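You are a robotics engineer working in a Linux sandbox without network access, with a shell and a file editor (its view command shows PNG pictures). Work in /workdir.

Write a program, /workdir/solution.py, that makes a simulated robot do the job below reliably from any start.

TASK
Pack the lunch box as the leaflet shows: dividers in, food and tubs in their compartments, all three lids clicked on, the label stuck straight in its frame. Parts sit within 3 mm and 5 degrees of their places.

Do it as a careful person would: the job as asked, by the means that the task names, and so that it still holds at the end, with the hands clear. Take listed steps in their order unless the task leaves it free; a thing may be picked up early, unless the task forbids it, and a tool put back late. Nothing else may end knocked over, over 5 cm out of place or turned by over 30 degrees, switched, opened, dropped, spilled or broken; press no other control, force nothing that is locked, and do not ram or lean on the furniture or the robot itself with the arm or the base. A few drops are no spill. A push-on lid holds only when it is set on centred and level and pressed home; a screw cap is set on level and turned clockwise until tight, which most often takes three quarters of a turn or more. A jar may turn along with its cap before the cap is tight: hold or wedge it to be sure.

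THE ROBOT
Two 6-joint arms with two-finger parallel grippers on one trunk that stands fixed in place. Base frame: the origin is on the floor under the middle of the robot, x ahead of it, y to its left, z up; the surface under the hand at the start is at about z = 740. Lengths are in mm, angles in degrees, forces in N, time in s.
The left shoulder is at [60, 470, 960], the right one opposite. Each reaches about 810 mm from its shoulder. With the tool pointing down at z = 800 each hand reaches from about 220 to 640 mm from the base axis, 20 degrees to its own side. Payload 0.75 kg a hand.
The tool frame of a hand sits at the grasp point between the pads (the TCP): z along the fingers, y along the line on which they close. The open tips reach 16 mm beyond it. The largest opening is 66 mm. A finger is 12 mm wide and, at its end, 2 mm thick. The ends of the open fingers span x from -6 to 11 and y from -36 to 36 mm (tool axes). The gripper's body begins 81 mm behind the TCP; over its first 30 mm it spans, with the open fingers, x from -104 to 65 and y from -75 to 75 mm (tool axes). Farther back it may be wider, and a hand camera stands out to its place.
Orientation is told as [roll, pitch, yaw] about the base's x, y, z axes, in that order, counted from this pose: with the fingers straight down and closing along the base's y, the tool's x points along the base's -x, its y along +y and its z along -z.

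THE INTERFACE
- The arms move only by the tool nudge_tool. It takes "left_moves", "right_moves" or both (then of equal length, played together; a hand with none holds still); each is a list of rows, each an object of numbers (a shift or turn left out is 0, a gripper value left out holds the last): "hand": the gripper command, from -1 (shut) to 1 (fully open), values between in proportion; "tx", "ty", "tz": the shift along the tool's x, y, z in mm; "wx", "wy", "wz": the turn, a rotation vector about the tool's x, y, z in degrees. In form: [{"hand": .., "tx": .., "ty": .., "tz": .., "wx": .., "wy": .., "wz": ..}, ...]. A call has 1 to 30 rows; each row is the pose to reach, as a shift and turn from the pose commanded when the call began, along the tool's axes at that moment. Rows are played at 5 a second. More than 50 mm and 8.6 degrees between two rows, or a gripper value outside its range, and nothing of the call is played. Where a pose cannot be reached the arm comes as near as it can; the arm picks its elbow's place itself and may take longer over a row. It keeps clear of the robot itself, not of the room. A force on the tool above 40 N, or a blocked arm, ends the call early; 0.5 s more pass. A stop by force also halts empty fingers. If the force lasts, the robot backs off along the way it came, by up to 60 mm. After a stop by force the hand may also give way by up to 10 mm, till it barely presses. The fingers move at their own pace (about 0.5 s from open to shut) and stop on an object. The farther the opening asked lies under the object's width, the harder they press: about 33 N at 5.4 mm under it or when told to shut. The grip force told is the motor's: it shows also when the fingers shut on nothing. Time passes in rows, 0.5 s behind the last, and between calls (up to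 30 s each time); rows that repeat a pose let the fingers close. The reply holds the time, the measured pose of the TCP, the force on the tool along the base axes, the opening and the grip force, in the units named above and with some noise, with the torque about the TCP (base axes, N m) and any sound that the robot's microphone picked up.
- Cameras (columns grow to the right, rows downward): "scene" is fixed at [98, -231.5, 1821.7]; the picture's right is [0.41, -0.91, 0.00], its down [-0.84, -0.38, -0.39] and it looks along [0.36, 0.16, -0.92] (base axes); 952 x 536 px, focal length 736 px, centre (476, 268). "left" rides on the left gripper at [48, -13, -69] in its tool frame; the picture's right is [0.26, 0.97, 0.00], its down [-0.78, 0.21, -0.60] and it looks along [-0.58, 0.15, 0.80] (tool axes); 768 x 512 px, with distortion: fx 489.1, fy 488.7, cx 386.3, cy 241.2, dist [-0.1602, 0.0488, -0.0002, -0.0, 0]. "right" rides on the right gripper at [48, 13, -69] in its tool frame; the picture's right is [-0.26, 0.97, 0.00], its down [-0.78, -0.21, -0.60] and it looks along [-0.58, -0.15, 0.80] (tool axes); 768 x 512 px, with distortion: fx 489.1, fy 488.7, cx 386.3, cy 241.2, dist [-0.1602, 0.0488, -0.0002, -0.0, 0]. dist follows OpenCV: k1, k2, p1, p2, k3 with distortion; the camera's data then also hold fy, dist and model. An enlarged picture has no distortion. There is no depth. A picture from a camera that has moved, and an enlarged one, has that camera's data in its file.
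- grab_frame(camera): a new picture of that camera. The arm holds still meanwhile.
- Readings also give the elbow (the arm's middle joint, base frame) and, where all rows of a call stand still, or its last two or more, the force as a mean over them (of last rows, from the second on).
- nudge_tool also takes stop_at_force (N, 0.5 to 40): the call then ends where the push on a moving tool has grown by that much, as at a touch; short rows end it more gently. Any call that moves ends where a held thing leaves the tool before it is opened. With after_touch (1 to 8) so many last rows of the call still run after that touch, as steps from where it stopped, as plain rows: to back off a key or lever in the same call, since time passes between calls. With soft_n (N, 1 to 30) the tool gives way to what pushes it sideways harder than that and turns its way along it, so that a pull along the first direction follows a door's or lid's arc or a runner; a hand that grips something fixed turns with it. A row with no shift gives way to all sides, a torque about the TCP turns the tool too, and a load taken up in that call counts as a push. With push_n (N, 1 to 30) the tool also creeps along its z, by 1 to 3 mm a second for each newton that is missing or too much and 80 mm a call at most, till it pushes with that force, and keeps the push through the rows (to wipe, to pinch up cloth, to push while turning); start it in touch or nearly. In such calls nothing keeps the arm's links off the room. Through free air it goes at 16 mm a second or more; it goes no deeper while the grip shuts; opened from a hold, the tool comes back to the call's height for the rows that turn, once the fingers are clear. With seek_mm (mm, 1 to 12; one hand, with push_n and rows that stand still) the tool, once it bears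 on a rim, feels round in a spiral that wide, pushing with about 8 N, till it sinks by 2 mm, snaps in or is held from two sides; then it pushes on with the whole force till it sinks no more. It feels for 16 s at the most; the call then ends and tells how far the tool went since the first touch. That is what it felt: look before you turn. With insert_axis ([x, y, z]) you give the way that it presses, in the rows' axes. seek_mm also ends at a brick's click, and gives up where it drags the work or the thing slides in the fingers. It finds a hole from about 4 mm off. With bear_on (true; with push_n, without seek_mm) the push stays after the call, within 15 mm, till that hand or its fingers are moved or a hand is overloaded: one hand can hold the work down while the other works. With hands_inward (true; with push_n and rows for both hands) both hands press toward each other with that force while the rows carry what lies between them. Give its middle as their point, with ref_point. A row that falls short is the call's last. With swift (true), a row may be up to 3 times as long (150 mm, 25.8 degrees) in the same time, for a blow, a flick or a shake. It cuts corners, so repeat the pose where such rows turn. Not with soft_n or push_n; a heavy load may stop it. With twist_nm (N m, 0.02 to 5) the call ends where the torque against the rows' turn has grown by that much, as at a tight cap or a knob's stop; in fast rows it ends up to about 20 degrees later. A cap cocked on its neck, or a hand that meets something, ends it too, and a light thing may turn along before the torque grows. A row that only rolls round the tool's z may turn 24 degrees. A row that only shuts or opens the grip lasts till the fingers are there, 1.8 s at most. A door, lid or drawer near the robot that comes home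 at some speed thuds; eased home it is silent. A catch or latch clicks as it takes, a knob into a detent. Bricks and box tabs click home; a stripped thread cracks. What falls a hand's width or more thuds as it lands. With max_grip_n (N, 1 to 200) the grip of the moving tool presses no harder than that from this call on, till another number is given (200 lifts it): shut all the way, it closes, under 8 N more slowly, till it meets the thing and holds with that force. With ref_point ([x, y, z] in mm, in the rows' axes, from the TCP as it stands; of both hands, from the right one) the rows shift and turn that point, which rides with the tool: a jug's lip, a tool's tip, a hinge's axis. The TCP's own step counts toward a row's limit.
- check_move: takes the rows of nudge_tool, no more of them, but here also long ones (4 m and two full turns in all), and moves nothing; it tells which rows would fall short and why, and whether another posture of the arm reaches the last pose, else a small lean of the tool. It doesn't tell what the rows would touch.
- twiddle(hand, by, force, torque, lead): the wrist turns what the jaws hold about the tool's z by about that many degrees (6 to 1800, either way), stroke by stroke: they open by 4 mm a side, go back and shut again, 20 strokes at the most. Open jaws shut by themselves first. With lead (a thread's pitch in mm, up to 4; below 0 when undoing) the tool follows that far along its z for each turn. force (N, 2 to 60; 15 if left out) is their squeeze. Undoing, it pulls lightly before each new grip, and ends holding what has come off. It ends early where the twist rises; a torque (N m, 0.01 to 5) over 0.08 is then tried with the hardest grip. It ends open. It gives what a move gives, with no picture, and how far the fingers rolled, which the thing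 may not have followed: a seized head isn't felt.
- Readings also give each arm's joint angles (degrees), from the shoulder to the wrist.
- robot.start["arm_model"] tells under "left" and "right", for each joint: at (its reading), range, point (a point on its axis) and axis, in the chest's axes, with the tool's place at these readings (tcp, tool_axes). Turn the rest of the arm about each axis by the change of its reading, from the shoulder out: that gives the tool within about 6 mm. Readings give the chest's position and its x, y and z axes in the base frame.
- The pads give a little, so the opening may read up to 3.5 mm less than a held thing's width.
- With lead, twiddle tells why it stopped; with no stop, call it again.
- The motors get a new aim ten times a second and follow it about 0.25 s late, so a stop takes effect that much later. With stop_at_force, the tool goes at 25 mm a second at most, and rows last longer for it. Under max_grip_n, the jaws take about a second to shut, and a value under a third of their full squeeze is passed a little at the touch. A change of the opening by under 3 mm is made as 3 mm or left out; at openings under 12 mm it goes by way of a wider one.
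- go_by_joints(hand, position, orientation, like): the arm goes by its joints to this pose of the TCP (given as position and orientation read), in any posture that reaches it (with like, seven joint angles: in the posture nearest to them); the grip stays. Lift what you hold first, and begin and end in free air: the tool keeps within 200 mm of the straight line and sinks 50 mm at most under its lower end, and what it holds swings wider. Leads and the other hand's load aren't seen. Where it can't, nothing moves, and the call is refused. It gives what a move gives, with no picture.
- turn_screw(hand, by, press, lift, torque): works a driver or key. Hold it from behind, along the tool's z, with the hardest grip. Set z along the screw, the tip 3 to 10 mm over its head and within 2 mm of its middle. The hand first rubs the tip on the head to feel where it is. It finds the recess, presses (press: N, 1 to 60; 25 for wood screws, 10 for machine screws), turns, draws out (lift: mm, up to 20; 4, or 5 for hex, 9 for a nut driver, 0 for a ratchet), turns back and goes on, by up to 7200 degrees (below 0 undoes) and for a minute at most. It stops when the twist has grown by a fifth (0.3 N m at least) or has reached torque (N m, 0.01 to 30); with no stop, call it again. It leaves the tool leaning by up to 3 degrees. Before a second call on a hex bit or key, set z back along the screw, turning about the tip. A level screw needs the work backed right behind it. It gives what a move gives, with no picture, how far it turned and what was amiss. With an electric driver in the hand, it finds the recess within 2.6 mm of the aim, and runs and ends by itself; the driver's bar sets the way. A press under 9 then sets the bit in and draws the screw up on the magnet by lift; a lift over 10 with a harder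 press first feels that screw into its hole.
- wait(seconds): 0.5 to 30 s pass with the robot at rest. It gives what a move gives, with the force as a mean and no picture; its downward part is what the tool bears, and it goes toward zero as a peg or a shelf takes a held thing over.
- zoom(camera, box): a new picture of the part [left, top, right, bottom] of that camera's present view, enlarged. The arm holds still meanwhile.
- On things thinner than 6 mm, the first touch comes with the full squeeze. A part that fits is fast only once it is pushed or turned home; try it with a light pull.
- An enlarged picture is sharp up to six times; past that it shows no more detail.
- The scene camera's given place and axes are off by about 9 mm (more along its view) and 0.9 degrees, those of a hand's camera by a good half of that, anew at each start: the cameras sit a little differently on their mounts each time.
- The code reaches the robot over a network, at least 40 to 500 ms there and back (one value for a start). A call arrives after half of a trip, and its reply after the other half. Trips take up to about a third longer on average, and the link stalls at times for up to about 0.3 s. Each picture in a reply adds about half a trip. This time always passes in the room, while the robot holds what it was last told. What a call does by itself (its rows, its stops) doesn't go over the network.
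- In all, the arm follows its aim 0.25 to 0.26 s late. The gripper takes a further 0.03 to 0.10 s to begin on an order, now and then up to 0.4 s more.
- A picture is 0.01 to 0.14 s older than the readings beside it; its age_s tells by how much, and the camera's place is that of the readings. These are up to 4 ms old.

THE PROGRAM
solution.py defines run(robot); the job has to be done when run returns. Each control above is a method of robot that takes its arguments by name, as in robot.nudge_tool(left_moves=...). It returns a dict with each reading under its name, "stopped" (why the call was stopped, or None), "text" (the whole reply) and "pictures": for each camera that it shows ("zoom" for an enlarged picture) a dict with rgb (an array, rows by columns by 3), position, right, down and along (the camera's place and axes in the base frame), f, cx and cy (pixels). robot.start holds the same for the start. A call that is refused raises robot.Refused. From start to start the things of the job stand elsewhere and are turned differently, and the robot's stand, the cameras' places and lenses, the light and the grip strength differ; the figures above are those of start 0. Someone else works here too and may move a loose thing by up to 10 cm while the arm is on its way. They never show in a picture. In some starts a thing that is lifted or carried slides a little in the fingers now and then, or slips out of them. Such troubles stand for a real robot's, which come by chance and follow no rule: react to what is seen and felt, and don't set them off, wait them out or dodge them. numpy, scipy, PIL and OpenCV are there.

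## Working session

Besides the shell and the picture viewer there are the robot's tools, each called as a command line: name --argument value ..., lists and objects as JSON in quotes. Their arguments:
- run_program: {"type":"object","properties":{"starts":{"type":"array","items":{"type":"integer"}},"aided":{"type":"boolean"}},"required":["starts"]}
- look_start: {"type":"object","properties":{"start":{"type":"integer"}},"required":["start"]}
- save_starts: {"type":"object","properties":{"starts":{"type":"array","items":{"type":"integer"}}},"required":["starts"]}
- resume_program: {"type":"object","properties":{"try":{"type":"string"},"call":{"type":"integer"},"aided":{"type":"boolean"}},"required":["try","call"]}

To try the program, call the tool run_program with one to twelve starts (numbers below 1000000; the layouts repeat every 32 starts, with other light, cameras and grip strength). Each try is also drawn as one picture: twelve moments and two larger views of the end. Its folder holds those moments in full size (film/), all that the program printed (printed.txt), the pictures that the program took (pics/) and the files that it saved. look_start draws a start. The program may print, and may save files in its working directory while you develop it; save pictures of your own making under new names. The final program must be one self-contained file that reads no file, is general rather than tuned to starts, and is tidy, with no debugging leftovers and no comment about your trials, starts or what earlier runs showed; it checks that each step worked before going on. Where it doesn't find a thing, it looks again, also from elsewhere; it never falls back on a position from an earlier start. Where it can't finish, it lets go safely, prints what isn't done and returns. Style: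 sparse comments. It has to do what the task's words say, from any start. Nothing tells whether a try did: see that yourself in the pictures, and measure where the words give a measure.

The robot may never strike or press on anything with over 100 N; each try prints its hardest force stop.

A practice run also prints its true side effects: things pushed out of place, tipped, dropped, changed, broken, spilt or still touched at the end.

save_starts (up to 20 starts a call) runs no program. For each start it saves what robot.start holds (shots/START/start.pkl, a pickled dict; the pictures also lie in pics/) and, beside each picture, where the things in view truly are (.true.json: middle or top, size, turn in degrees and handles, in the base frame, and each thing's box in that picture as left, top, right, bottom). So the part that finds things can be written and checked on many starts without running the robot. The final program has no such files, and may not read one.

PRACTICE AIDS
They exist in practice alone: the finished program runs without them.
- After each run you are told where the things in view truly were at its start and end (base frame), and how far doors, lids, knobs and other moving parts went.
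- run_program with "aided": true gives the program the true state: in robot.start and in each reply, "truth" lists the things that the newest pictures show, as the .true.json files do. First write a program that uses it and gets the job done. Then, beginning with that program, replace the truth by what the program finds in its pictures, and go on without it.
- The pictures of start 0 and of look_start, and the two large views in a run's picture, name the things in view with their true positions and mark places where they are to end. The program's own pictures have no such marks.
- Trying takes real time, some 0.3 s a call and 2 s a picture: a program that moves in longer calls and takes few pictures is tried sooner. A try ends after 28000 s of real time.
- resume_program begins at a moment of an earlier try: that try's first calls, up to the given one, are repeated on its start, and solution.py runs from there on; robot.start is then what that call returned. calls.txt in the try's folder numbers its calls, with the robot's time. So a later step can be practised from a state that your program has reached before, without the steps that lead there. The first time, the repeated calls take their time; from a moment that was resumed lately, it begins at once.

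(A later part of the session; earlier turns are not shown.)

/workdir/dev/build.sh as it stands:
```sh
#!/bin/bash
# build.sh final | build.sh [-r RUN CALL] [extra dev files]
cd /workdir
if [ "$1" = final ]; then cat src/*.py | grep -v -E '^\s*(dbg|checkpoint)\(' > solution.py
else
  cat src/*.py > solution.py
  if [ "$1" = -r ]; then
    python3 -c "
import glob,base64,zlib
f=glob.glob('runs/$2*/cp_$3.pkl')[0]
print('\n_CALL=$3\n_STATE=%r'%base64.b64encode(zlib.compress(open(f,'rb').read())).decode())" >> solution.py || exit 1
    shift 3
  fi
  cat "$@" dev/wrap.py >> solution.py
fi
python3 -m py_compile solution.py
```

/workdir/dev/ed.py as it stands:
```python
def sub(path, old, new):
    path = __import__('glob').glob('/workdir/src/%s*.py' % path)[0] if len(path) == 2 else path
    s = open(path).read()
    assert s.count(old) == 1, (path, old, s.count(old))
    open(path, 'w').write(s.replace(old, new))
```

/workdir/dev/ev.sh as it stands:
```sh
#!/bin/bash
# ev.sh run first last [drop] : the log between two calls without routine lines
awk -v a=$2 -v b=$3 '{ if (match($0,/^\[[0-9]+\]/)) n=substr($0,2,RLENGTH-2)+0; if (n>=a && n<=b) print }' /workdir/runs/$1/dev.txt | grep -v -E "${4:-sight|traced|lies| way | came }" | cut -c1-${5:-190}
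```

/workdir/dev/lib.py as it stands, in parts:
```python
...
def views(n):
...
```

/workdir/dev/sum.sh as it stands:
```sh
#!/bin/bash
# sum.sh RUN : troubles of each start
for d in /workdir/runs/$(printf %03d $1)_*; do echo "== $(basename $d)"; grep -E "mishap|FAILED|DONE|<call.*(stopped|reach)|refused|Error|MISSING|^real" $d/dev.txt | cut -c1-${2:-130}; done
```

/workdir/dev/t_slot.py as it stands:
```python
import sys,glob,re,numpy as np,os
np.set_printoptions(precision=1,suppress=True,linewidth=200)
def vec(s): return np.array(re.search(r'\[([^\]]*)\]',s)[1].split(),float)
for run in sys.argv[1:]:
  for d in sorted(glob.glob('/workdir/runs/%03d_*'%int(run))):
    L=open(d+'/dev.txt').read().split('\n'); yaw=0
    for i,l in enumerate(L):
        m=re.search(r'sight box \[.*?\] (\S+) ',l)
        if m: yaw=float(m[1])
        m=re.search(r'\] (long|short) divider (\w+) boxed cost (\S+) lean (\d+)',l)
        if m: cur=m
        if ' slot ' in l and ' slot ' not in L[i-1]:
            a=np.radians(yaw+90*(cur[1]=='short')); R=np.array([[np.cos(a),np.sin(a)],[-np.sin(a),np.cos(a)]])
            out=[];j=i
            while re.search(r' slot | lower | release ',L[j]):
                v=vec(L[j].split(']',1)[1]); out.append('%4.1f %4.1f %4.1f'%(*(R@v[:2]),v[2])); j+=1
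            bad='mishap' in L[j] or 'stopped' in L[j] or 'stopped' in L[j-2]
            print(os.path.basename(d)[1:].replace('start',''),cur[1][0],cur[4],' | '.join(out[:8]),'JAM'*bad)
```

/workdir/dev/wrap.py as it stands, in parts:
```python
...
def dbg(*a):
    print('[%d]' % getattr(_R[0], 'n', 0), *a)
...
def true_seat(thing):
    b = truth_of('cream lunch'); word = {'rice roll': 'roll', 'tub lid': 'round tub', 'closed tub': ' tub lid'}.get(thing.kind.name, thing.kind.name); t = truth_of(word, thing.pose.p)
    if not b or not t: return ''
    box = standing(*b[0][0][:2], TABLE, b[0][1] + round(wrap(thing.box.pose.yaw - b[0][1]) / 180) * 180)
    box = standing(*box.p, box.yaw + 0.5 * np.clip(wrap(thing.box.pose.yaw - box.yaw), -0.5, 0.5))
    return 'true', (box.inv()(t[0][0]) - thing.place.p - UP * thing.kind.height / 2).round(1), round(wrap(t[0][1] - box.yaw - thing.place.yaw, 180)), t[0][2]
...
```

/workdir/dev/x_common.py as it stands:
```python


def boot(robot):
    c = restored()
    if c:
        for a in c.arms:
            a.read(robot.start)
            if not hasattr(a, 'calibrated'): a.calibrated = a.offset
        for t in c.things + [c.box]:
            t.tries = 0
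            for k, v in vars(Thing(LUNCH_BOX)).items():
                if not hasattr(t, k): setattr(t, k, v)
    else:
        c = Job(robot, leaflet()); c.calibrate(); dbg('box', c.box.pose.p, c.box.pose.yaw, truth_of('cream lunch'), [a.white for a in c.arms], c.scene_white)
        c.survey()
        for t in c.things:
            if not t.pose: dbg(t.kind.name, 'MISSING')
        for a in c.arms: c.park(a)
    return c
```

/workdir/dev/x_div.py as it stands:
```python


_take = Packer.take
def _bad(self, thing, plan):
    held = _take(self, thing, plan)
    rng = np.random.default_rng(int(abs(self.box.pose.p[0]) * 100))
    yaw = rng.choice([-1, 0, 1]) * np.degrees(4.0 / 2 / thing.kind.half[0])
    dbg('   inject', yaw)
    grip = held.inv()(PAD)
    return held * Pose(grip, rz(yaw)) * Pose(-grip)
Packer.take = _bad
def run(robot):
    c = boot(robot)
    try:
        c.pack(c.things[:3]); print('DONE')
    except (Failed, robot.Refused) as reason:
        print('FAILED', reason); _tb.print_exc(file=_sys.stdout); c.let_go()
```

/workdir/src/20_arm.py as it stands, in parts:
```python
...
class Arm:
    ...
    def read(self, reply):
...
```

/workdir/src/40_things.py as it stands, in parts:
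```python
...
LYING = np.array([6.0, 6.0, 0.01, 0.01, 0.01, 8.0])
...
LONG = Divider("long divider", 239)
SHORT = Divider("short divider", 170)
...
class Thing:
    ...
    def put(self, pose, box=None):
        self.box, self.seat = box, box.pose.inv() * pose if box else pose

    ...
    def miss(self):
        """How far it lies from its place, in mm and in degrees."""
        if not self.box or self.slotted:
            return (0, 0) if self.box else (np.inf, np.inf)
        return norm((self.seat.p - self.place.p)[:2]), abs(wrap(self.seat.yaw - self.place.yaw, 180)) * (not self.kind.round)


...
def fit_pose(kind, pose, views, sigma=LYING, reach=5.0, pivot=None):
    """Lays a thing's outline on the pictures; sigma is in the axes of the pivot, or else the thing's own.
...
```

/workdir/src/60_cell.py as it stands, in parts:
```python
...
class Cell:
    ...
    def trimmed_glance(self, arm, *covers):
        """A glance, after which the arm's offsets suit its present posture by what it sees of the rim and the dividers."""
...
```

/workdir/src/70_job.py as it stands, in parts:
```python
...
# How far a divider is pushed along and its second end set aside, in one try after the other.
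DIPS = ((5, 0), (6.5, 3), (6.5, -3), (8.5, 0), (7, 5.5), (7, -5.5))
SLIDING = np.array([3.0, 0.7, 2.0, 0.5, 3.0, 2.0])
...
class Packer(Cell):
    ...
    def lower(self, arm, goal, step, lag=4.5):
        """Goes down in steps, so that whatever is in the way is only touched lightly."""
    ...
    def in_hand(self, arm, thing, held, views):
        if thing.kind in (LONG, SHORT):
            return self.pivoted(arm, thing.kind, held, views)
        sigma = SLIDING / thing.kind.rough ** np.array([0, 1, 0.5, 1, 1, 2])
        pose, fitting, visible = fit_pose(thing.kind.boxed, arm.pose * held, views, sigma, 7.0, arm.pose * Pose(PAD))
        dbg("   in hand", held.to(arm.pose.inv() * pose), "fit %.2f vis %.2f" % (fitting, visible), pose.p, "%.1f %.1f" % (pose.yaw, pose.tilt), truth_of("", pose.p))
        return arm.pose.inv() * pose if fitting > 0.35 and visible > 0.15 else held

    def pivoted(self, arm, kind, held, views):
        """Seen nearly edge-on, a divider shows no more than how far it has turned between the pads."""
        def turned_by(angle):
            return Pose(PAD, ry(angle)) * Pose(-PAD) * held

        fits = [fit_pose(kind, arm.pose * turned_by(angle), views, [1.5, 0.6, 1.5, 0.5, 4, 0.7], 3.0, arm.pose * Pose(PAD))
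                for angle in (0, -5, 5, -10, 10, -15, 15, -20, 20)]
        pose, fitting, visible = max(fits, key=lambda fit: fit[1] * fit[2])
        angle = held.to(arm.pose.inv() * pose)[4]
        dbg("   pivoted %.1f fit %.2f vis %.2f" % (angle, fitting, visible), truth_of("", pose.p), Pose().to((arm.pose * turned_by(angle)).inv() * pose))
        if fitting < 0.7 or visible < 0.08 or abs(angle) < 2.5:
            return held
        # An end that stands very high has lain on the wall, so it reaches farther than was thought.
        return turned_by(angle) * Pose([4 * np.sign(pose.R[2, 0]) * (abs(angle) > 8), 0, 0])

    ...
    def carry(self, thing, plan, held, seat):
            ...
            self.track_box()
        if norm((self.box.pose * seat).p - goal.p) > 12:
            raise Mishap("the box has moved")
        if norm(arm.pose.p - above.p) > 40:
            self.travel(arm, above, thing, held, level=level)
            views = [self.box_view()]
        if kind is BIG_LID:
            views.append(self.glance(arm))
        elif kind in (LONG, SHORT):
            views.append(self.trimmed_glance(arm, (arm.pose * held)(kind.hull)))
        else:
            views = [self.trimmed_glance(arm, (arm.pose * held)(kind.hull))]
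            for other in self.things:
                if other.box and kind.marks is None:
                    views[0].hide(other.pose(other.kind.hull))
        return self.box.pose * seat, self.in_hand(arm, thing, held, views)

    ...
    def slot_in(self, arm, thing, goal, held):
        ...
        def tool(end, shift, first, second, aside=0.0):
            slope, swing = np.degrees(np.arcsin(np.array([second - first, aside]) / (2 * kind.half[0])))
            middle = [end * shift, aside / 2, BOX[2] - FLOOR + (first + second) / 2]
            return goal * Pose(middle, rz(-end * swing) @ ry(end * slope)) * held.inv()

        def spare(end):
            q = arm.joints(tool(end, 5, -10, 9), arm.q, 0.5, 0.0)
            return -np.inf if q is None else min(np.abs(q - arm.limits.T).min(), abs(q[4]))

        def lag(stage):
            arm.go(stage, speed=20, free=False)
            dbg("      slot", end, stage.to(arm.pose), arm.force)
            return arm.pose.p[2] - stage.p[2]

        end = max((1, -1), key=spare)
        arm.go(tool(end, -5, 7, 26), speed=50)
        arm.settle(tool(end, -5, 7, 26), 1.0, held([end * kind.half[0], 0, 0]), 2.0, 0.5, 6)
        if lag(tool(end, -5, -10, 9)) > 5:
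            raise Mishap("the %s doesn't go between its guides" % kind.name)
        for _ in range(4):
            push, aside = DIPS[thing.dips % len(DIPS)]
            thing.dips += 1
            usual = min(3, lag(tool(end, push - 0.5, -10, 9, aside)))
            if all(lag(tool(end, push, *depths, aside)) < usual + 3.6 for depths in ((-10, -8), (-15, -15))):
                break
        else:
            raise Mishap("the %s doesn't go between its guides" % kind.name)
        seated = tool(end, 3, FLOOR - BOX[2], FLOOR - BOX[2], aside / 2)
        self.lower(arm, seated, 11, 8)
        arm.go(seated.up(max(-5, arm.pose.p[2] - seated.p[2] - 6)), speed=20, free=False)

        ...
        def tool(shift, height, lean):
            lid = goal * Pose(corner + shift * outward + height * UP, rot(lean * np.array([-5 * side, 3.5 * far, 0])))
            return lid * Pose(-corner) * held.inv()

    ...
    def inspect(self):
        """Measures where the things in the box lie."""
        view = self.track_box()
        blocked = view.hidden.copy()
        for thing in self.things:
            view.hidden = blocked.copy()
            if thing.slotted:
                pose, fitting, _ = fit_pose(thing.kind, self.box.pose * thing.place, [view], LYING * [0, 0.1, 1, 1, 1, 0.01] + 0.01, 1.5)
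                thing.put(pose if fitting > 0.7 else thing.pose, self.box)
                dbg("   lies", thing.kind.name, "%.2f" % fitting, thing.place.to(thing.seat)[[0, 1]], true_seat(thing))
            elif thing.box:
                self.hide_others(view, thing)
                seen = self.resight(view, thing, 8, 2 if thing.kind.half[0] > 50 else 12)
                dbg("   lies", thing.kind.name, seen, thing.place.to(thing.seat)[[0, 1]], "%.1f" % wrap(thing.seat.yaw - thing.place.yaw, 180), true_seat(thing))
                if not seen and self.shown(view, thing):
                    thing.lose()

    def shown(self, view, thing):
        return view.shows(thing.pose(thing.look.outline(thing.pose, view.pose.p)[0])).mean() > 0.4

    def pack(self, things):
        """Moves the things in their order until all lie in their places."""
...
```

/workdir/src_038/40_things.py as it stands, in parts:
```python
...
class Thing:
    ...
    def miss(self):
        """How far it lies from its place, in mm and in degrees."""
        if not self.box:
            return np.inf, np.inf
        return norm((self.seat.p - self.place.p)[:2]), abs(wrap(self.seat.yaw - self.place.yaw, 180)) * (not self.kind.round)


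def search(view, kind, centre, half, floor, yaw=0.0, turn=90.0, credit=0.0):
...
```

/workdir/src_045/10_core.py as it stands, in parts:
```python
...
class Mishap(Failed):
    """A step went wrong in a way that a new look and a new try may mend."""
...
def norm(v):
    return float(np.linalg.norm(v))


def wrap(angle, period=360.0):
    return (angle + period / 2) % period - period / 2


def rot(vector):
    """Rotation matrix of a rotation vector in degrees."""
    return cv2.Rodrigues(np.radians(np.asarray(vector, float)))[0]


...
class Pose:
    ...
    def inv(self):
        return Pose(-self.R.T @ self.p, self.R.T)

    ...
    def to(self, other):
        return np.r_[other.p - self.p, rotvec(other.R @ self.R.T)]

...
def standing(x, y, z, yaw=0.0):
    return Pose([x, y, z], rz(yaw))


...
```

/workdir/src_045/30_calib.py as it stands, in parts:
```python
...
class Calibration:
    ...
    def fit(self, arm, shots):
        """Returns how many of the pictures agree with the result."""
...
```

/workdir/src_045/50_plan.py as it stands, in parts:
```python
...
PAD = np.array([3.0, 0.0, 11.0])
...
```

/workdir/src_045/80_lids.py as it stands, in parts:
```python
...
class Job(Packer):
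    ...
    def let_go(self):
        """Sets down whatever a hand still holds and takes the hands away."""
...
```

```bash
cd /workdir && cat > /tmp/e.py <<'E'
exec(open('dev/ed.py').read())
sub('70','''DIPS = ((5, 0), (6.5, 3), (6.5, -3), (8.5, 0), (7, 5.5), (7, -5.5))''','''DIPS = ((5, 0), (7, 0), (6, 2.5), (7, -2.5))''')
sub('70','''            return self.pivoted(arm, thing.kind, held, views)
''','''            return self.pivoted(arm, thing.kind, held, views[0])
''')
sub('70','''    def pivoted(self, arm, kind, held, views):''','''    def pivoted(self, arm, kind, held, view):''')
sub('70','''        fits = [fit_pose(kind, arm.pose * turned_by(angle), views, [1.5, 0.6, 1.5, 0.5, 4, 0.7], 3.0, arm.pose * Pose(PAD))
                for angle in (0, -5, 5, -10, 10, -15, 15, -20, 20)]
        pose, fitting, visible = max(fits, key=lambda fit: fit[1] * fit[2])
        angle = held.to(arm.pose.inv() * pose)[4]
''','''        def angle_of(pose):
            return held.to(arm.pose.inv() * pose)[4]

        fits = [fit_pose(kind, arm.pose * turned_by(angle), [view], [1.5, 0.5, 1.5, 0.3, 8, 0.15], 3.0, arm.pose * Pose(PAD))
                for angle in (0, -7, 7, -14, 14, -20, 20)]
        pose, fitting, visible = max(fits, key=lambda fit: fit[1] * fit[2] - 0.0003 * abs(angle_of(fit[0])))
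        angle = angle_of(pose)
''')
sub('70','''fitting < 0.7 or visible < 0.08 or abs(angle) < 2.5:''','''fitting < 0.5 or visible < 0.04 or abs(angle) < 2.5:''')
sub('70','''        elif kind in (LONG, SHORT):
            views.append(self.trimmed_glance(arm, (arm.pose * held)(kind.hull)))
        else:''','''        else:''')
sub('70','''        end = max((1, -1), key=spare)
''','''        # Each try drags the box a little, so the ends take turns where the arm allows.
        end = max((1, -1), key=spare)
        end = -end if thing.dips % 4 > 1 and spare(-end) > 8 else end
''')
sub('70','''        if lag(tool(end, -5, -10, 9)) > 5:
            raise Mishap("the %s doesn't go between its guides" % kind.name)
        for _ in range(4):
            push, aside = DIPS[thing.dips % len(DIPS)]
            thing.dips += 1
            usual = min(3, lag(tool(end, push - 0.5, -10, 9, aside)))
            if all(lag(tool(end, push, *depths, aside)) < usual + 3.6 for depths in ((-10, -8), (-15, -15))):
                break
        else:''','''        lag(tool(end, -5, -3, 16))
        for _ in range(2):
            push, aside = DIPS[thing.dips % len(DIPS)]
            thing.dips += 1
            usual = min(3, lag(tool(end, push - 1, -11, 8, aside)))
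            if all(lag(tool(end, push, *depths, aside)) < usual + 3.6 for depths in ((-11, -8), (-16, -16))):
                break
        else:''')
sub('70','''        self.lower(arm, seated, 11, 8)
''','''        self.lower(arm, seated, 8, 6.5)
''')
sub('70','''                pose, fitting, _ = fit_pose(thing.kind, self.box.pose * thing.place, [view], LYING * [0, 0.1, 1, 1, 1, 0.01] + 0.01, 1.5)
                thing.put(pose if fitting > 0.7 else thing.pose, self.box)
                dbg("   lies", thing.kind.name, "%.2f" % fitting, thing.place.to(thing.seat)[[0, 1]], true_seat(thing))
''','''                self.resight_divider(view, thing)
''')
sub('70','''    def shown(self, view, thing):''','''    def resight_divider(self, view, thing):
        """The one that went in last may stand with an end beside its guides."""
        newest = thing is [other for other in self.things if other.box][-1]
        for first, second in itertools.product((0, 7.5, -7.5) if newest else (0,), repeat=2):
            guess = standing(0, (first + second) / 2, 0, np.degrees((second - first) / (2 * thing.kind.half[0])))
            pose, fitting, _ = fit_pose(thing.kind, self.box.pose * thing.place * guess, [view],
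                                        [0.01, 0.6, 0.02, 0.02, 0.02, 0.3 if first or second else 0.09], 1.5)
            dbg("   lies", thing.kind.name, "%.2f" % fitting, first, second, (self.box.pose * thing.place).to(pose)[[0, 1]], true_seat(thing))
            if fitting > 0.7:
                return thing.put(pose, self.box)

    def shown(self, view, thing):''')
sub('40','''        if not self.box or self.slotted:
            return (0, 0) if self.box else (np.inf, np.inf)
        return norm((self.seat.p - self.place.p)[:2]), abs(wrap(self.seat.yaw - self.place.yaw, 180)) * (not self.kind.round)
''','''        if not self.box:
            return np.inf, np.inf
        shift, turn = norm((self.seat.p - self.place.p)[:2]), abs(wrap(self.seat.yaw - self.place.yaw, 180))
        return (0, 0) if self.slotted and shift < 2.8 and turn < 1 else (shift, turn * (not self.kind.round))
''')
E
python3 /tmp/e.py && sed -n '/def carry/,/def set_down/p' src/70_job.py | tail -22; grep -h "lies.*divider" runs/045_*/dev.txt | awk '{print $5,$6,$7,$8}' | tr -d '[]' | awk '{f=$1; d=sqrt($2*$2+$3*$3); n++; if (f<0.7) lo++; if (d>1.5) big++; if (d>m) m=d} END {print n, lo, big, m}'; grep -n "def take" -A3 dev/x_div.py
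```

```text
            raise Mishap("the %s slipped out" % kind.name)
        if not seat:
            return goal, held
        views = [self.box_view()]
        # Under the big lid the rim shows too poorly for more than a check.
        if not self.resight_box(views[0], 12, 4, 0.55 if kind is BIG_LID else 0.78):
            self.track_box()
        if norm((self.box.pose * seat).p - goal.p) > 12:
            raise Mishap("the box has moved")
        if norm(arm.pose.p - above.p) > 40:
            self.travel(arm, above, thing, held, level=level)
            views = [self.box_view()]
        if kind is BIG_LID:
            views.append(self.glance(arm))
        else:
            views = [self.trimmed_glance(arm, (arm.pose * held)(kind.hull))]
            for other in self.things:
                if other.box and kind.marks is None:
                    views[0].hide(other.pose(other.kind.hull))
        return self.box.pose * seat, self.in_hand(arm, thing, held, views)

    def set_down(self, thing, plan, goal, held, boxed):
552   1.27
```

```bash
cd /workdir && cat > dev/x_div.py <<'E'


_in = Packer.in_hand
_n = [0]
def _bad(self, arm, thing, held, views):
    held = _in(self, arm, thing, held, views)
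    _n[0] += 1
    rng = np.random.default_rng(int(abs(self.home[0]) * 100) + _n[0])
    x = rng.normal(size=6) * [1.2, 0.9, 1.0, 0, 0.8, 0.4] * (thing.dips == 0)
    dbg('   inject', x)
    grip = held.inv()(PAD)
    return held * Pose(grip + x[:3], rot(x[3:])) * Pose(-grip)
Packer.in_hand = _bad
def run(robot):
    c = boot(robot)
    try:
        c.pack(c.things[:3]); print('DONE')
    except (Failed, robot.Refused) as reason:
        print('FAILED', reason); _tb.print_exc(file=_sys.stdout); c.let_go()
E
dev/build.sh dev/x_common.py dev/x_div.py
```

```text
(no output)
```

run_program --starts '[0,13,21,24,27,30]' --aided true

```text
start 0: the program ran to its end; ended at 416 s after 182 calls; force stops 0; side effects: none; picture: runs/048_start0/film.png
truly, at the start (base frame, mm): cream lunch box middle [429.0, -148.0, 765.0], turned -93.0 degrees; long divider middle [673.0, -144.0, 766.0], turned -76.0 degrees; short divider middle [605.0, -161.0, 766.0], turned -76.0 degrees; short divider middle [639.0, -153.0, 766.0], turned -76.0 degrees; small croquette middle [427.0, 293.0, 759.0], turned -94.0 degrees; glazed rib middle [419.0, 194.0, 758.0], turned -94.0 degrees; rice roll slice middle [412.0, 99.0, 755.0], turned -94.0 degrees; rice roll slice middle [336.0, 105.0, 755.0], turned -94.0 degrees; chicken bite middle [350.0, 304.0, 758.0], turned -94.0 degrees; chicken bite middle [345.0, 237.0, 758.0], turned -94.0 degrees; chicken bite middle [339.0, 170.0, 758.0], turned -94.0 degrees; radish tub middle [718.0, 197.0, 755.0], turned 111.0 degrees; sauce tub middle [574.0, 187.0, 755.0], turned 140.0 degrees; lunch box label middle [577.0, -442.0, 815.0], turned -83.0 degrees; round tub lid middle [609.0, 66.0, 745.0], turned 114.0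 degrees; round tub lid middle [578.0, 283.0, 745.0], turned -166.0 degrees
truly, at the end (base frame, mm): cream lunch box middle [422.0, -149.0, 765.0], turned -94.0 degrees; long divider middle [422.0, -149.0, 764.0], turned -94.0 degrees; short divider middle [419.0, -190.0, 764.0], turned -4.0 degrees; short divider middle [426.0, -108.0, 764.0], turned -4.0 degrees; small croquette middle [427.0, 293.0, 759.0], turned -94.0 degrees; glazed rib middle [419.0, 194.0, 758.0], turned -94.0 degrees; rice roll slice middle [412.0, 99.0, 755.0], turned -94.0 degrees; rice roll slice middle [336.0, 105.0, 755.0], turned -94.0 degrees; chicken bite middle [350.0, 304.0, 758.0], turned -94.0 degrees; chicken bite middle [345.0, 237.0, 758.0], turned -94.0 degrees; chicken bite middle [339.0, 170.0, 758.0], turned -94.0 degrees; radish tub middle [718.0, 197.0, 755.0], turned 111.0 degrees; sauce tub middle [574.0, 187.0, 755.0], turned 140.0 degrees; lunch box label middle [577.0, -442.0, 815.0], turned -83.0 degrees; round tub lid middle [609.0, 66.0, 745.0], turned 114.0 degrees; round tub lid middle [578.0, 283.0, 745.0], turned -166.0 degrees

start 13: the program ran to its end; ended at 342 s after 169 calls; force stops 0; side effects: none; picture: runs/048_start13/film.png
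truly, at the start (base frame, mm): cream lunch box middle [301.0, -120.0, 765.0], turned -101.0 degrees; long divider middle [571.0, -221.0, 766.0], turned -101.0 degrees; short divider middle [502.0, -207.0, 766.0], turned -101.0 degrees; short divider middle [536.0, -214.0, 766.0], turned -101.0 degrees; small croquette middle [306.0, 319.0, 759.0], turned -83.0 degrees; glazed rib middle [318.0, 220.0, 758.0], turned -83.0 degrees; rice roll slice middle [329.0, 126.0, 755.0], turned -83.0 degrees; rice roll slice middle [254.0, 117.0, 755.0], turned -83.0 degrees; chicken bite middle [228.0, 314.0, 758.0], turned -83.0 degrees; chicken bite middle [236.0, 248.0, 758.0], turned -83.0 degrees; chicken bite middle [244.0, 181.0, 758.0], turned -83.0 degrees; radish tub middle [540.0, 58.0, 755.0], turned -78.0 degrees; sauce tub middle [656.0, 165.0, 755.0], turned 135.0 degrees; lunch box label middle [529.0, -416.0, 815.0], turned -112.0 degrees; round tub lid middle [443.0, 373.0, 745.0], turned 81.0 degrees; round tub lid middle [494.0, 222.0, 745.0], turned -2.0 degrees
truly, at the end (base frame, mm): cream lunch box middle [302.0, -122.0, 765.0], turned -99.0 degrees; long divider middle [302.0, -122.0, 764.0], turned -99.0 degrees; short divider middle [308.0, -82.0, 764.0], turned -9.0 degrees; short divider middle [296.0, -162.0, 764.0], turned 171.0 degrees; small croquette middle [306.0, 319.0, 759.0], turned -83.0 degrees; glazed rib middle [318.0, 220.0, 758.0], turned -83.0 degrees; rice roll slice middle [329.0, 126.0, 755.0], turned -83.0 degrees; rice roll slice middle [254.0, 117.0, 755.0], turned -83.0 degrees; chicken bite middle [228.0, 314.0, 758.0], turned -83.0 degrees; chicken bite middle [236.0, 248.0, 758.0], turned -83.0 degrees; chicken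 bite middle [244.0, 181.0, 758.0], turned -83.0 degrees; radish tub middle [540.0, 58.0, 755.0], turned -78.0 degrees; sauce tub middle [656.0, 165.0, 755.0], turned 135.0 degrees; lunch box label middle [529.0, -416.0, 815.0], turned -112.0 degrees; round tub lid middle [443.0, 373.0, 745.0], turned 81.0 degrees; round tub lid middle [494.0, 222.0, 745.0], turned -2.0 degrees

start 21: the program ran to its end; ended at 398 s after 234 calls; force stops 0; side effects: none; picture: runs/048_start21/film.png
truly, at the start (base frame, mm): cream lunch box middle [371.0, -240.0, 765.0], turned -174.0 degrees; long divider middle [615.0, -265.0, 766.0], turned -91.0 degrees; short divider middle [545.0, -264.0, 766.0], turned -91.0 degrees; short divider middle [580.0, -265.0, 766.0], turned -91.0 degrees; small croquette middle [340.0, 223.0, 759.0], turned -87.0 degrees; glazed rib middle [346.0, 124.0, 758.0], turned -87.0 degrees; rice roll slice middle [351.0, 28.0, 755.0], turned -87.0 degrees; rice roll slice middle [276.0, 24.0, 755.0], turned -87.0 degrees; chicken bite middle [262.0, 223.0, 758.0], turned -87.0 degrees; chicken bite middle [266.0, 156.0, 758.0], turned -87.0 degrees; chicken bite middle [270.0, 89.0, 758.0], turned -87.0 degrees; radish tub middle [468.0, -76.0, 755.0], turned 165.0 degrees; sauce tub middle [525.0, 219.0, 755.0], turned -106.0 degrees; lunch box label middle [578.0, -523.0, 815.0], turned -122.0 degrees; round tub lid middle [595.0, -12.0, 745.0], turned -165.0 degrees; round tub lid middle [605.0, 97.0, 745.0], turned -150.0 degrees
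truly, at the end (base frame, mm): cream lunch box middle [354.0, -225.0, 765.0], turned -173.0 degrees; long divider middle [354.0, -225.0, 764.0], turned 7.0 degrees; short divider middle [394.0, -219.0, 764.0], turned -83.0 degrees; short divider middle [314.0, -230.0, 764.0], turned -83.0 degrees; small croquette middle [340.0, 223.0, 759.0], turned -87.0 degrees; glazed rib middle [346.0, 124.0, 758.0], turned -87.0 degrees; rice roll slice middle [351.0, 28.0, 755.0], turned -87.0 degrees; rice roll slice middle [276.0, 24.0, 755.0], turned -87.0 degrees; chicken bite middle [262.0, 223.0, 758.0], turned -87.0 degrees; chicken bite middle [266.0, 156.0, 758.0], turned -87.0 degrees; chicken bite middle [270.0, 89.0, 758.0], turned -87.0 degrees; radish tub middle [468.0, -76.0, 755.0], turned 165.0 degrees; sauce tub middle [525.0, 219.0, 755.0], turned -106.0 degrees; lunch box label middle [578.0, -523.0, 815.0], turned -122.0 degrees; round tub lid middle [595.0, -12.0, 745.0], turned -165.0 degrees; round tub lid middle [605.0, 97.0, 745.0], turned -150.0 degrees

start 24: the program ran to its end; ended at 322 s after 158 calls; force stops 0; side effects: none; picture: runs/048_start24/film.png
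truly, at the start (base frame, mm): cream lunch box middle [364.0, -117.0, 765.0], turned -90.0 degrees; long divider middle [592.0, -184.0, 766.0], turned -101.0 degrees; short divider middle [523.0, -171.0, 766.0], turned -101.0 degrees; short divider middle [557.0, -177.0, 766.0], turned -101.0 degrees; small croquette middle [353.0, 308.0, 759.0], turned -84.0 degrees; glazed rib middle [364.0, 209.0, 758.0], turned -84.0 degrees; rice roll slice middle [375.0, 114.0, 755.0], turned -84.0 degrees; rice roll slice middle [299.0, 106.0, 755.0], turned -84.0 degrees; chicken bite middle [275.0, 304.0, 758.0], turned -84.0 degrees; chicken bite middle [283.0, 237.0, 758.0], turned -84.0 degrees; chicken bite middle [290.0, 171.0, 758.0], turned -84.0 degrees; radish tub middle [479.0, 132.0, 755.0], turned 10.0 degrees; sauce tub middle [500.0, 217.0, 755.0], turned 21.0 degrees; lunch box label middle [547.0, -416.0, 815.0], turned -118.0 degrees; round tub lid middle [515.0, -19.0, 745.0], turned 0.0 degrees; round tub lid middle [568.0, 92.0, 745.0], turned -139.0 degrees
truly, at the end (base frame, mm): cream lunch box middle [359.0, -112.0, 765.0], turned -90.0 degrees; long divider middle [359.0, -112.0, 764.0], turned -90.0 degrees; short divider middle [358.0, -152.0, 764.0], turned 180.0 degrees; short divider middle [360.0, -71.0, 764.0], turned 180.0 degrees; small croquette middle [353.0, 308.0, 759.0], turned -84.0 degrees; glazed rib middle [364.0, 209.0, 758.0], turned -84.0 degrees; rice roll slice middle [375.0, 114.0, 755.0], turned -84.0 degrees; rice roll slice middle [299.0, 106.0, 755.0], turned -84.0 degrees; chicken bite middle [275.0, 304.0, 758.0], turned -84.0 degrees; chicken bite middle [283.0, 237.0, 758.0], turned -84.0 degrees; chicken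 bite middle [290.0, 171.0, 758.0], turned -84.0 degrees; radish tub middle [479.0, 132.0, 755.0], turned 10.0 degrees; sauce tub middle [500.0, 217.0, 755.0], turned 21.0 degrees; lunch box label middle [547.0, -416.0, 815.0], turned -118.0 degrees; round tub lid middle [515.0, -19.0, 745.0], turned 0.0 degrees; round tub lid middle [568.0, 92.0, 745.0], turned -139.0 degrees

start 27: the program ran to its end; ended at 294 s after 156 calls; force stops 0; side effects: none; picture: runs/048_start27/film.png
truly, at the start (base frame, mm): cream lunch box middle [380.0, -212.0, 765.0], turned -90.0 degrees; long divider middle [600.0, -242.0, 766.0], turned -69.0 degrees; short divider middle [535.0, -267.0, 766.0], turned -69.0 degrees; short divider middle [567.0, -254.0, 766.0], turned -69.0 degrees; small croquette middle [342.0, 218.0, 759.0], turned -88.0 degrees; glazed rib middle [347.0, 118.0, 758.0], turned -88.0 degrees; rice roll slice middle [351.0, 23.0, 755.0], turned -88.0 degrees; rice roll slice middle [275.0, 19.0, 755.0], turned -88.0 degrees; chicken bite middle [264.0, 219.0, 758.0], turned -88.0 degrees; chicken bite middle [267.0, 152.0, 758.0], turned -88.0 degrees; chicken bite middle [270.0, 85.0, 758.0], turned -88.0 degrees; radish tub middle [586.0, 188.0, 755.0], turned 39.0 degrees; sauce tub middle [610.0, 95.0, 755.0], turned 122.0 degrees; lunch box label middle [551.0, -437.0, 815.0], turned -86.0 degrees; round tub lid middle [488.0, 121.0, 745.0], turned -100.0 degrees; round tub lid middle [532.0, -40.0, 745.0], turned -77.0 degrees
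truly, at the end (base frame, mm): cream lunch box middle [381.0, -215.0, 765.0], turned -90.0 degrees; long divider middle [381.0, -215.0, 764.0], turned -90.0 degrees; short divider middle [382.0, -255.0, 764.0], turned 0.0 degrees; short divider middle [382.0, -175.0, 764.0], turned 0.0 degrees; small croquette middle [342.0, 218.0, 759.0], turned -88.0 degrees; glazed rib middle [347.0, 118.0, 758.0], turned -88.0 degrees; rice roll slice middle [351.0, 23.0, 755.0], turned -88.0 degrees; rice roll slice middle [275.0, 19.0, 755.0], turned -88.0 degrees; chicken bite middle [264.0, 219.0, 758.0], turned -88.0 degrees; chicken bite middle [267.0, 152.0, 758.0], turned -88.0 degrees; chicken bite middle [270.0, 85.0, 758.0], turned -88.0 degrees; radish tub middle [586.0, 188.0, 755.0], turned 39.0 degrees; sauce tub middle [610.0, 95.0, 755.0], turned 122.0 degrees; lunch box label middle [551.0, -437.0, 815.0], turned -86.0 degrees; round tub lid middle [488.0, 121.0, 745.0], turned -100.0 degrees; round tub lid middle [532.0, -40.0, 745.0], turned -77.0 degrees

start 30: the program ran to its end; ended at 335 s after 155 calls; force stops 0; side effects: none; picture: runs/048_start30/film.png
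truly, at the start (base frame, mm): cream lunch box middle [334.0, -187.0, 765.0], turned -81.0 degrees; long divider middle [594.0, -144.0, 766.0], turned -91.0 degrees; short divider middle [524.0, -143.0, 766.0], turned -91.0 degrees; short divider middle [559.0, -143.0, 766.0], turned -91.0 degrees; small croquette middle [327.0, 267.0, 759.0], turned -89.0 degrees; glazed rib middle [328.0, 167.0, 758.0], turned -89.0 degrees; rice roll slice middle [329.0, 72.0, 755.0], turned -89.0 degrees; rice roll slice middle [253.0, 71.0, 755.0], turned -89.0 degrees; chicken bite middle [249.0, 271.0, 758.0], turned -89.0 degrees; chicken bite middle [250.0, 204.0, 758.0], turned -89.0 degrees; chicken bite middle [251.0, 137.0, 758.0], turned -89.0 degrees; radish tub middle [447.0, 41.0, 755.0], turned 89.0 degrees; sauce tub middle [425.0, 175.0, 755.0], turned 168.0 degrees; lunch box label middle [503.0, -381.0, 815.0], turned -85.0 degrees; round tub lid middle [605.0, 157.0, 745.0], turned 7.0 degrees; round tub lid middle [527.0, 1.0, 745.0], turned -105.0 degrees
truly, at the end (base frame, mm): cream lunch box middle [338.0, -182.0, 765.0], turned -81.0 degrees; long divider middle [338.0, -182.0, 764.0], turned -81.0 degrees; short divider middle [345.0, -221.0, 764.0], turned -171.0 degrees; short divider middle [332.0, -141.0, 764.0], turned 9.0 degrees; small croquette middle [327.0, 267.0, 759.0], turned -89.0 degrees; glazed rib middle [328.0, 167.0, 758.0], turned -89.0 degrees; rice roll slice middle [329.0, 72.0, 755.0], turned -89.0 degrees; rice roll slice middle [253.0, 71.0, 755.0], turned -89.0 degrees; chicken bite middle [249.0, 271.0, 758.0], turned -89.0 degrees; chicken bite middle [250.0, 204.0, 758.0], turned -89.0 degrees; chicken bite middle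 [251.0, 137.0, 758.0], turned -89.0 degrees; radish tub middle [447.0, 41.0, 755.0], turned 89.0 degrees; sauce tub middle [425.0, 175.0, 755.0], turned 168.0 degrees; lunch box label middle [503.0, -381.0, 815.0], turned -85.0 degrees; round tub lid middle [605.0, 157.0, 745.0], turned 7.0 degrees; round tub lid middle [527.0, 1.0, 745.0], turned -105.0 degrees
```

```bash
cd /workdir && dev/sum.sh 48; python3 dev/t_slot.py 48 | cut -c1-170; dev/ev.sh 048_start21 76 234 "traced|lies| way |came|sight" 150 | head -120
```

```text
== 048_start0
[116]    mishap the fingers missed the short divider
DONE
real 545 s, cpu 85 s, sim 415.7
== 048_start13
[118]    mishap the short divider doesn't go between its guides
DONE
real 487 s, cpu 55 s, sim 341.5
== 048_start21
[130]    mishap the short divider doesn't go between its guides
[144]    mishap the right hand met something on its way down
[156]    mishap the right hand met something on its way down
[172]    mishap the short divider doesn't go between its guides
[181]    mishap the right hand met something on its way down
DONE
real 607 s, cpu 64 s, sim 397.5
== 048_start24
DONE
real 445 s, cpu 54 s, sim 321.9
== 048_start27
DONE
real 403 s, cpu 52 s, sim 293.6
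== 048_start30
DONE
real 446 s, cpu 52 s, sim 335.0
48_0 l 26  0.1 -0.6  0.9 | -1.7 -0.7  1.2 |  0.4 -0.5  1.2 |  0.7  0.3  1.8 |  0.4  1.4  2.8 |  0.4  1.1 -0.1 | -0.6 -0.1  0.1 | -0.7 -0.6  0.1 
48_0 s 26  0.2 -0.7 -0.5 |  3.2 -1.8  0.8 |  0.8 -0.7 -0.1 | -0.4  0.9  0.7 | -1.1  0.9  0.0 | -1.0  1.1  0.7 | -1.3 -0.2 -0.4 |  0.0  0.0  0.2 
48_0 s 21  0.6  0.0  0.9 |  2.2 -0.7  2.2 |  0.2 -0.4  0.3 | -0.3 -1.2  0.1 |  0.6  0.8 -0.1 |  0.5  0.8  1.3 |  0.8  0.9  2.1 |  0.7  0.9  1.0 
48_13 l 0 -2.3  0.1  1.7 | -2.0 -0.4  0.2 |  1.1 -0.4 -0.5 |  1.9 -0.5 -0.3 | -0.6  0.1  1.1 |  0.4 -0.3 -0.1 |  0.7 -0.1 -1.6 |  0.1  0.4  1.1 
48_13 s 0  0.3 -0.1  0.3 |  4.0 -0.8  0.8 |  3.7 -1.3  5.2 |  1.4 -1.3 -0.7 |  0.5 -3.1 -2.0 |  1.2 -0.6  4.1 JAM
48_13 s 0  1.4  2.1  0.1 | -1.9  1.3 -1.1 |  0.2  1.8  0.3 |  1.4  2.2  1.8 |  1.2  0.8  1.0 |  1.4  1.8  0.8 |  1.2  0.4  1.4 |  1.3  0.8  0.9 
48_13 s 0  1.9  1.7  1.4 | -1.1 -0.4  0.7 |  1.8  1.4  0.3 |  2.5  1.1  1.8 |  1.2  0.3  1.6 |  2.0  1.0 -0.4 |  2.2  0.7  1.1 |  1.3  0.2  0.6 
48_21 l 0  0.5 -0.1  1.2 |  1.5 -0.7  1.9 | -0.5  0.4  1.9 | -1.1 -0.3  1.7 | -1.4  0.3  1.1 | -0.3  0.7  0.8 |  0.2  0.0  1.2 |  0.9  0.2  1.2 
48_21 s 0 -0.8  2.2 -1.8 | -1.3  0.6 -1.3 |  0.6 -1.0  2.5 | -1.2  0.8 -1.2 | -0.1  0.0  2.5 JAM
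48_21 s 0  0.3 -0.5  1.4 |  2.3  0.4  0.1 | -0.8  1.2  1.5 | -1.0 -0.4  2.5 |  0.3 -2.1  5.3 |  0.8 -4.4 12.8 JAM
48_21 s 0 -0.8  0.7  0.1 |  1.4  0.7  0.4 | -0.5  1.4 -0.3 | -0.5 -1.2  0.6 | -0.4 -1.0  5.0 |  0.5 -4.2 12.3 JAM
48_21 s 0  0.8  0.3 -0.7 | -1.9 -1.9  0.7 | -0.6 -2.1  3.8 |  0.5 -3.3  9.7 | -1.7 -2.7  2.3 | -0.1 -2.2  3.1 |  0.9 -3.4  9.4 JAM
48_21 s 0 -1.2  1.1 -1.3 |  1.9  0.8 -0.6 | -1.1 -0.1  0.9 | -1.5 -1.0  1.2 |  0.4 -2.7  7.3 JAM
48_21 s 0  1.4 -0.0  1.0 |  2.9  1.2  0.4 |  1.1  1.4  0.5 |  1.4  0.3  0.8 | -1.0  0.7  0.1 |  0.1 -0.1 -0.0 |  0.7 -0.7 -0.0 |  1.2 -0.8  2.3 
48_21 s 0 -1.3  0.2  1.1 |  2.0 -0.1  1.5 |  0.2 -0.3  1.1 | -0.4 -2.1  1.9 | -2.4 -0.3  0.5 | -1.2 -0.1  0.1 |  0.3 -1.2  1.4 |  1.9 -1.2  1.1 
48_24 l 10 -0.6  0.3  1.1 |  1.0  0.6 -0.5 | -0.2  0.9  1.3 | -1.3  0.5  1.3 | -2.1  0.7  1.0 | -1.3  0.4  0.8 | -0.5  0.4  1.0 |  1.2 -0.7 -0.7 
48_24 s 0 -0.4 -0.1 -0.9 |  2.6 -0.7  1.0 |  1.5 -0.8  1.8 |  0.9  0.4  0.7 | -0.7  0.2 -0.9 |  0.1 -0.0 -0.5 |  0.3  0.6  0.2 | -0.1  0.0  0.2 
48_24 s 0  0.1  0.5  2.1 |  3.0  0.2  1.7 |  0.6 -1.3 -0.2 |  0.2 -1.6  0.2 | -0.3 -0.4  0.3 |  0.6  0.8  1.0 |  0.7  0.8  0.4 | -0.0  0.3  0.2 
48_27 l 0 -0.7  0.0  0.7 | -2.0 -0.0  0.9 | -0.9  1.1  1.1 | -0.8  0.9  0.2 |  0.7  1.3  1.4 | -0.1  1.2 -0.9 |  0.3 -0.2 -0.4 | -0.2  0.1  1.1 
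48_27 s 0  0.6 -0.6 -0.7 |  1.6 -0.7  1.5 |  0.6 -0.1  0.6 | -0.1  0.2  0.4 | -1.2  0.3  0.2 | -0.2  0.7 -0.3 | -0.2  0.3  0.5 |  0.5  0.6  0.2 
48_27 s 0  1.3 -0.7  0.3 | -0.2  0.7 -0.5 |  0.7 -0.0  0.6 |  1.6 -0.7 -0.5 |  0.5 -0.3 -0.2 |  1.6 -0.3  0.7 |  0.3  0.3 -0.0 |  1.1  0.2  1.8 
48_30 l 20 -0.7  0.5  0.8 |  1.3  1.3  0.3 | -0.6 -0.3  1.0 | -1.0  0.7  1.4 | -2.1  0.0  1.2 | -1.3 -0.2  1.1 | -1.0 -0.1  0.2 | -0.7  0.1  1.7 
48_30 s 10 -0.7 -0.3  0.1 |  1.7 -0.4  2.4 | -0.6  1.0 -0.1 | -1.4  0.9 -1.0 | -1.2  0.2 -1.1 | -1.9  0.9 -0.6 | -1.3  1.3  0.5 |  0.3  1.1  1.1 
48_30 s 0  1.3  0.4  0.3 | -1.2  0.1  0.0 |  0.9  0.1  1.6 |  1.2 -0.7  0.9 |  2.1 -0.7  1.1 |  1.1 -0.5  0.7 |  0.4 -0.4  0.4 |  0.5  0.6  2.0 
[84]    grip [-1.29 -0.22 -0.28  0.14  0.22 -0.22] width 2.1 force 33.0
[88]    trim [ 0.07 -0.1  -0.   -0.   -0.   -0.04] 37 37
[88]    pivoted -1.7 fit 1.00 vis 0.07 [([371.0, -242.0, 846.0], 6.0, 1)] [ 0.   -0.2   0.34 -0.01 -0.    0.04]
[88]    inject [ 0.37 -1.16 -0.59 -0.    0.19 -0.48]
[94]       slot -1 [ 0.46 -0.06  1.21  0.06 -0.2   0.01] [1.2 1.3 2.1]
[95]       slot -1 [ 1.56 -0.55  1.93  0.09  0.   -0.23] [ 6.4  3.1 -2.5]
[96]       slot -1 [-0.5   0.32  1.92 -0.17 -0.39  0.21] [-5.9 -3.5  0.3]
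[97]       slot -1 [-1.03 -0.44  1.71  0.11 -0.39  0.11] [-7.1 -3.6  0.3]
[98]       lower [-1.38  0.16  1.12 -0.01 -0.31  0.19] [-6.7 -4.   1.1]
[99]       lower [-0.41  0.65  0.76  0.05 -0.11  0.07] [-5.9 -3.9  2.1]
[100]       lower [ 0.22  0.04  1.18 -0.08 -0.04 -0.06] [-1.2  1.3  1.2]
[101]       lower [ 0.89  0.32  1.21  0.   -0.04  0.01] [0.  0.  3.2]
[103]    release [-2.39  0.12 -0.38 -0.01  0.06 -0.09] [-2.9 -2.2 -0.4]
== checkpoint 106 t 211.9
[107] short divider right boxed cost 1.9 lean 0 [ 329.79 -243.91  744.  ] [ 20.39  51.7   60.83  -1.8   67.25 -69.34] [ 38.    20.12 122.65  -1.46  36
[110]    spot [-0.47  0.01 -0.02]
[114]       lower [ 0.86  1.27  0.68  0.17 -0.32  0.  ] [0.9 0.  2.3]
[116]    grip [ 1.55  1.14 -0.14  0.07 -0.52  0.1 ] width 1.7 force 33.3
[120]    trim [ 0.21 -0.23 -0.31 -0.03 -0.02 -0.03] 103 108
[120]    pivoted 0.6 fit 0.76 vis 0.10 [([331.0, -245.0, 847.0], -84.0, 1)] [ 0.    0.09  0.15 -0.   -0.   -0.01]
[120]    inject [ 2.24 -1.51  0.24  0.   -1.07  0.39]
[126]       slot -1 [-2.13 -1.06 -1.84 -0.33 -0.01  0.09] [-2.3 -2.5  0.9]
[127]       slot -1 [-0.46 -1.31 -1.29 -0.37 -0.11 -0.11] [-4.2 -5.6  1.1]
[128]       slot -1 [ 0.89  0.68  2.5  -0.08 -0.71  0.05] [2.7 2.4 2.9]
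[129]       slot -1 [-0.62 -1.3  -1.19 -0.17 -0.09  0.08] [-3.8 -4.5  0.3]
[130]       slot -1 [-0.01 -0.06  2.5  -0.22 -0.31  0.05] [0.9 2.5 0.5]
[130]    mishap the short divider doesn't go between its guides
[133]    trim [-0.14 -0.06  0.   -0.    0.05 -0.06] 99 103
[133]    pivoted 2.4 fit 0.81 vis 0.09 [([330.0, -241.0, 846.0], -84.0, 1)] [-0.07  0.95  1.35 -0.06  0.   -0.02]
[133]    inject [ 0. -0. -0. -0.  0. -0.]
[139]       slot 1 [ 0.46  0.33  1.4   0.13 -0.22  0.1 ] [0.5 1.  3. ]
[140]       slot 1 [-0.59  2.26  0.14 -0.01  0.03  0.23] [0.  2.2 3.1]
[141]       slot 1 [-1.15 -0.9   1.46  0.12  0.23 -0.2 ] [-4.4 -3.9  0.3]
[142]       slot 1 [ 0.46 -1.01  2.45  0.33 -0.46 -0.03] [-3.3 -5.2  5. ]
[143]       lower [ 2.04  0.45  5.31  0.33 -0.36 -0.15] [-7.1 -5.9 12.4]
[144]       lower [ 4.31  1.13 12.79  0.76 -1.14 -0.38] [-5.1 -6.3 33.6]
[147]    trim [-0.04  0.69  0.16  0.13 -0.01 -0.04] 103 110
[147]    pivoted -0.0 fit 0.72 vis 0.10 [([328.0, -233.0, 845.0], -86.0, 5)] [-0.06  0.9   1.21 -0.05  0.   -0.03]
[147]    inject [ 0.  0. -0.  0.  0. -0.]
[151]       slot 1 [-0.64 -0.88  0.1   0.14 -0.09 -0.25] [0.9 1.  3.3]
[152]       slot 1 [-0.89  1.33  0.36  0.38 -0.32  0.12] [1.1 3.5 2.8]
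[153]       slot 1 [-1.32 -0.63 -0.27  0.13  0.35 -0.06] [-4.4 -4.3  0.4]
[154]       slot 1 [ 1.21 -0.33  0.6   0.17 -0.14 -0.18] [-2.1 -2.5  1.2]
[155]       lower [ 1.05 -0.27  5.04  0.28 -0.34  0.32] [-5.1 -5.1 12.3]
[156]       lower [ 4.13  1.   12.26  0.76 -1.18 -0.41] [-6.8 -7.2 34.1]
[162]    trim [ 0.09 -0.5  -0.07 -0.1  -0.01  0.06] 100 105
[162]    pivoted -2.6 fit 0.76 vis 0.10 [([319.0, -235.0, 842.0], -84.0, 4)] [-0.08  1.04  1.48 -0.07  0.   -0.02]
[162]    inject [ 0.  0. -0. -0.  0. -0.]
[166]       slot -1 [-0.36  0.73 -0.67  0.2   0.01  0.31] [1.4 1.2 2.1]
[167]       slot -1 [ 2.08 -1.69  0.68  0.18 -0.19 -0.08] [-3.9 -5.2  1.8]
[168]       slot -1 [ 2.12 -0.37  3.8  -0.17 -0.44 -0.11] [3.2 3.4 2.5]
[169]       slot -1 [ 3.19  0.82  9.67  0.04 -0.55 -0.04] [-4.5 -3.7 28. ]
[170]       slot -1 [ 2.83 -1.38  2.26  0.29 -0.36 -0.44] [-3.7 -5.4  4.5]
[171]       slot -1 [ 2.2   0.19  3.08  0.04 -0.72 -0.11] [2.8 3.1 0.8]
[172]       slot -1 [ 3.25  1.31  9.45  0.14 -0.63  0.06] [-2.9 -1.6 25.1]
[172]    mishap the short divider doesn't go between its guides
[175]    trim [-0.06  0.02  0.06  0.    0.01 -0.01] 95 99
[175]    pivoted 0.9 fit 0.82 vis 0.10 [([318.0, -230.0, 846.0], -84.0, 0)] [-0.07  1.16  1.7  -0.09  0.   -0.02]
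[175]    inject [ 0. -0. -0.  0. -0. -0.]
[177]       slot 1 [-1.01 -1.3  -1.34 -0.21  0.39 -0.16] [-1.4 -0.7  2.1]
[178]       slot 1 [-0.93  1.86 -0.6   0.1   0.08  0.12] [0.3 2.5 1.6]
[179]       slot 1 [ 0.17 -1.12  0.89  0.23  0.17 -0.42] [-3.2 -4.8  1.6]
[180]       slot 1 [ 1.1  -1.41  1.19  0.44 -0.31 -0.22] [-5.2 -4.7  5.6]
[181]       lower [ 2.69  0.65  7.28  0.46 -0.51 -0.44] [-7.3 -6.8 19.2]
[184]    trim [-0.04  0.06 -0.08  0.02  0.01 -0.03] 102 110
[184]    pivoted -6.7 fit 0.82 vis 0.10 [([316.0, -223.0, 846.0], -85.0, 5)] [-0.07  1.13  1.49 -0.09  0.   -0.01]
[184]    inject [ 0. -0.  0. -0. -0. -0.]
[190]       slot 1 [-0.14  1.42  1.03  0.19  0.09 -0.03] [0.1 1.1 2.8]
[191]       slot 1 [-1.49  2.74  0.4   0.08  0.22  0.37] [-0.8  2.2  1.3]
[192]       slot 1 [-1.56  0.91  0.51 -0.13  0.48 -0.01] [-3.1 -3.7  1.9]
[193]       slot 1 [-0.46  1.4   0.75  0.21 -0.07  0.15] [-2.9 -2.1  2.3]
[194]       lower [-0.62 -1.04  0.09 -0.04  0.08  0.12] [-4.2 -4.5  1.2]
[195]       lower [ 0.07  0.08 -0.03 -0.06 -0.03  0.01] [-3.2 -4.6  1.8]
[196]       lower [ 0.57  0.82 -0.04  0.03 -0.15  0.09] [2.2 0.3 2.1]
[197]       lower [ 0.67  1.3   2.26  0.33 -0.33 -0.1 ] [0.5 0.3 5.6]
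[199]    release [ 0.52 -1.65  1.16  0.22 -0.34  0.22] [-1.3 -3.1  1.3]
== checkpoint 203 t 353.5
[204] short divider right boxed cost 1.1 lean 0 [ 395.7  -218.41  744.  ] [ 21.65  45.38  73.32  -1.78  61.08 -68.21] [ 35.27  28.82 106.06  -1.57  44
[207]    spot [-0.34  0.01 -0.01]
[211]       lower [-1.13  0.36 -1.69 -0.14  0.19 -0.2 ] [-0.5 -1.1  2.1]
[213]    grip [-1.64  0.18 -1.79 -0.23  0.39 -0.2 ] width 1.7 force 32.6
[216]    trim [ 0.23  0.26 -0.78  0.07 -0.03 -0.06] 100 107
[216]    pivoted -0.9 fit 0.83 vis 0.10 [([395.0, -219.0, 847.0], -83.0, 1)] [-0.    0.15  0.31 -0.01  0.    0.01]
[216]    inject [-0.42  1.93 -0.18  0.    0.32  0.01]
[222]       slot 1 [-0.07 -1.3   1.1  -0.11  0.19 -0.28] [2.  0.9 3.4]
[223]       slot 1 [-0.11  2.03  1.53 -0.02  0.16 -0.02] [0.5 1.1 3. ]
[224]       slot 1 [0.28 0.22 1.13 0.14 0.15 0.04] [-5.4 -4.2  2. ]
[225]       slot 1 [ 2.12 -0.19  1.87  0.46 -0.11 -0.27] [-4.4 -3.1  1.1]
[226]       lower [ 0.64 -2.39  0.54 -0.09  0.03 -0.3 ] [ 0.  -2.2  1.5]
[227]       lower [ 0.28 -1.21  0.09 -0.23  0.2  -0.13] [-1.6 -2.   1.9]
[228]       lower [ 1.16  0.43  1.35 -0.02 -0.09 -0.05] [ 0.6 -0.9  2.3]
[229]       lower [ 0.96  2.03  1.12  0.29 -0.47  0.11] [ 1.8 -0.5  1.4]
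[231]    release [ 1.46 -0.75 -0.96  0.47 -0.25  0.3 ] [ 0.1 -0.6 -1.4]
DONE
real 607 s, cpu 64 s, sim 397.5
```

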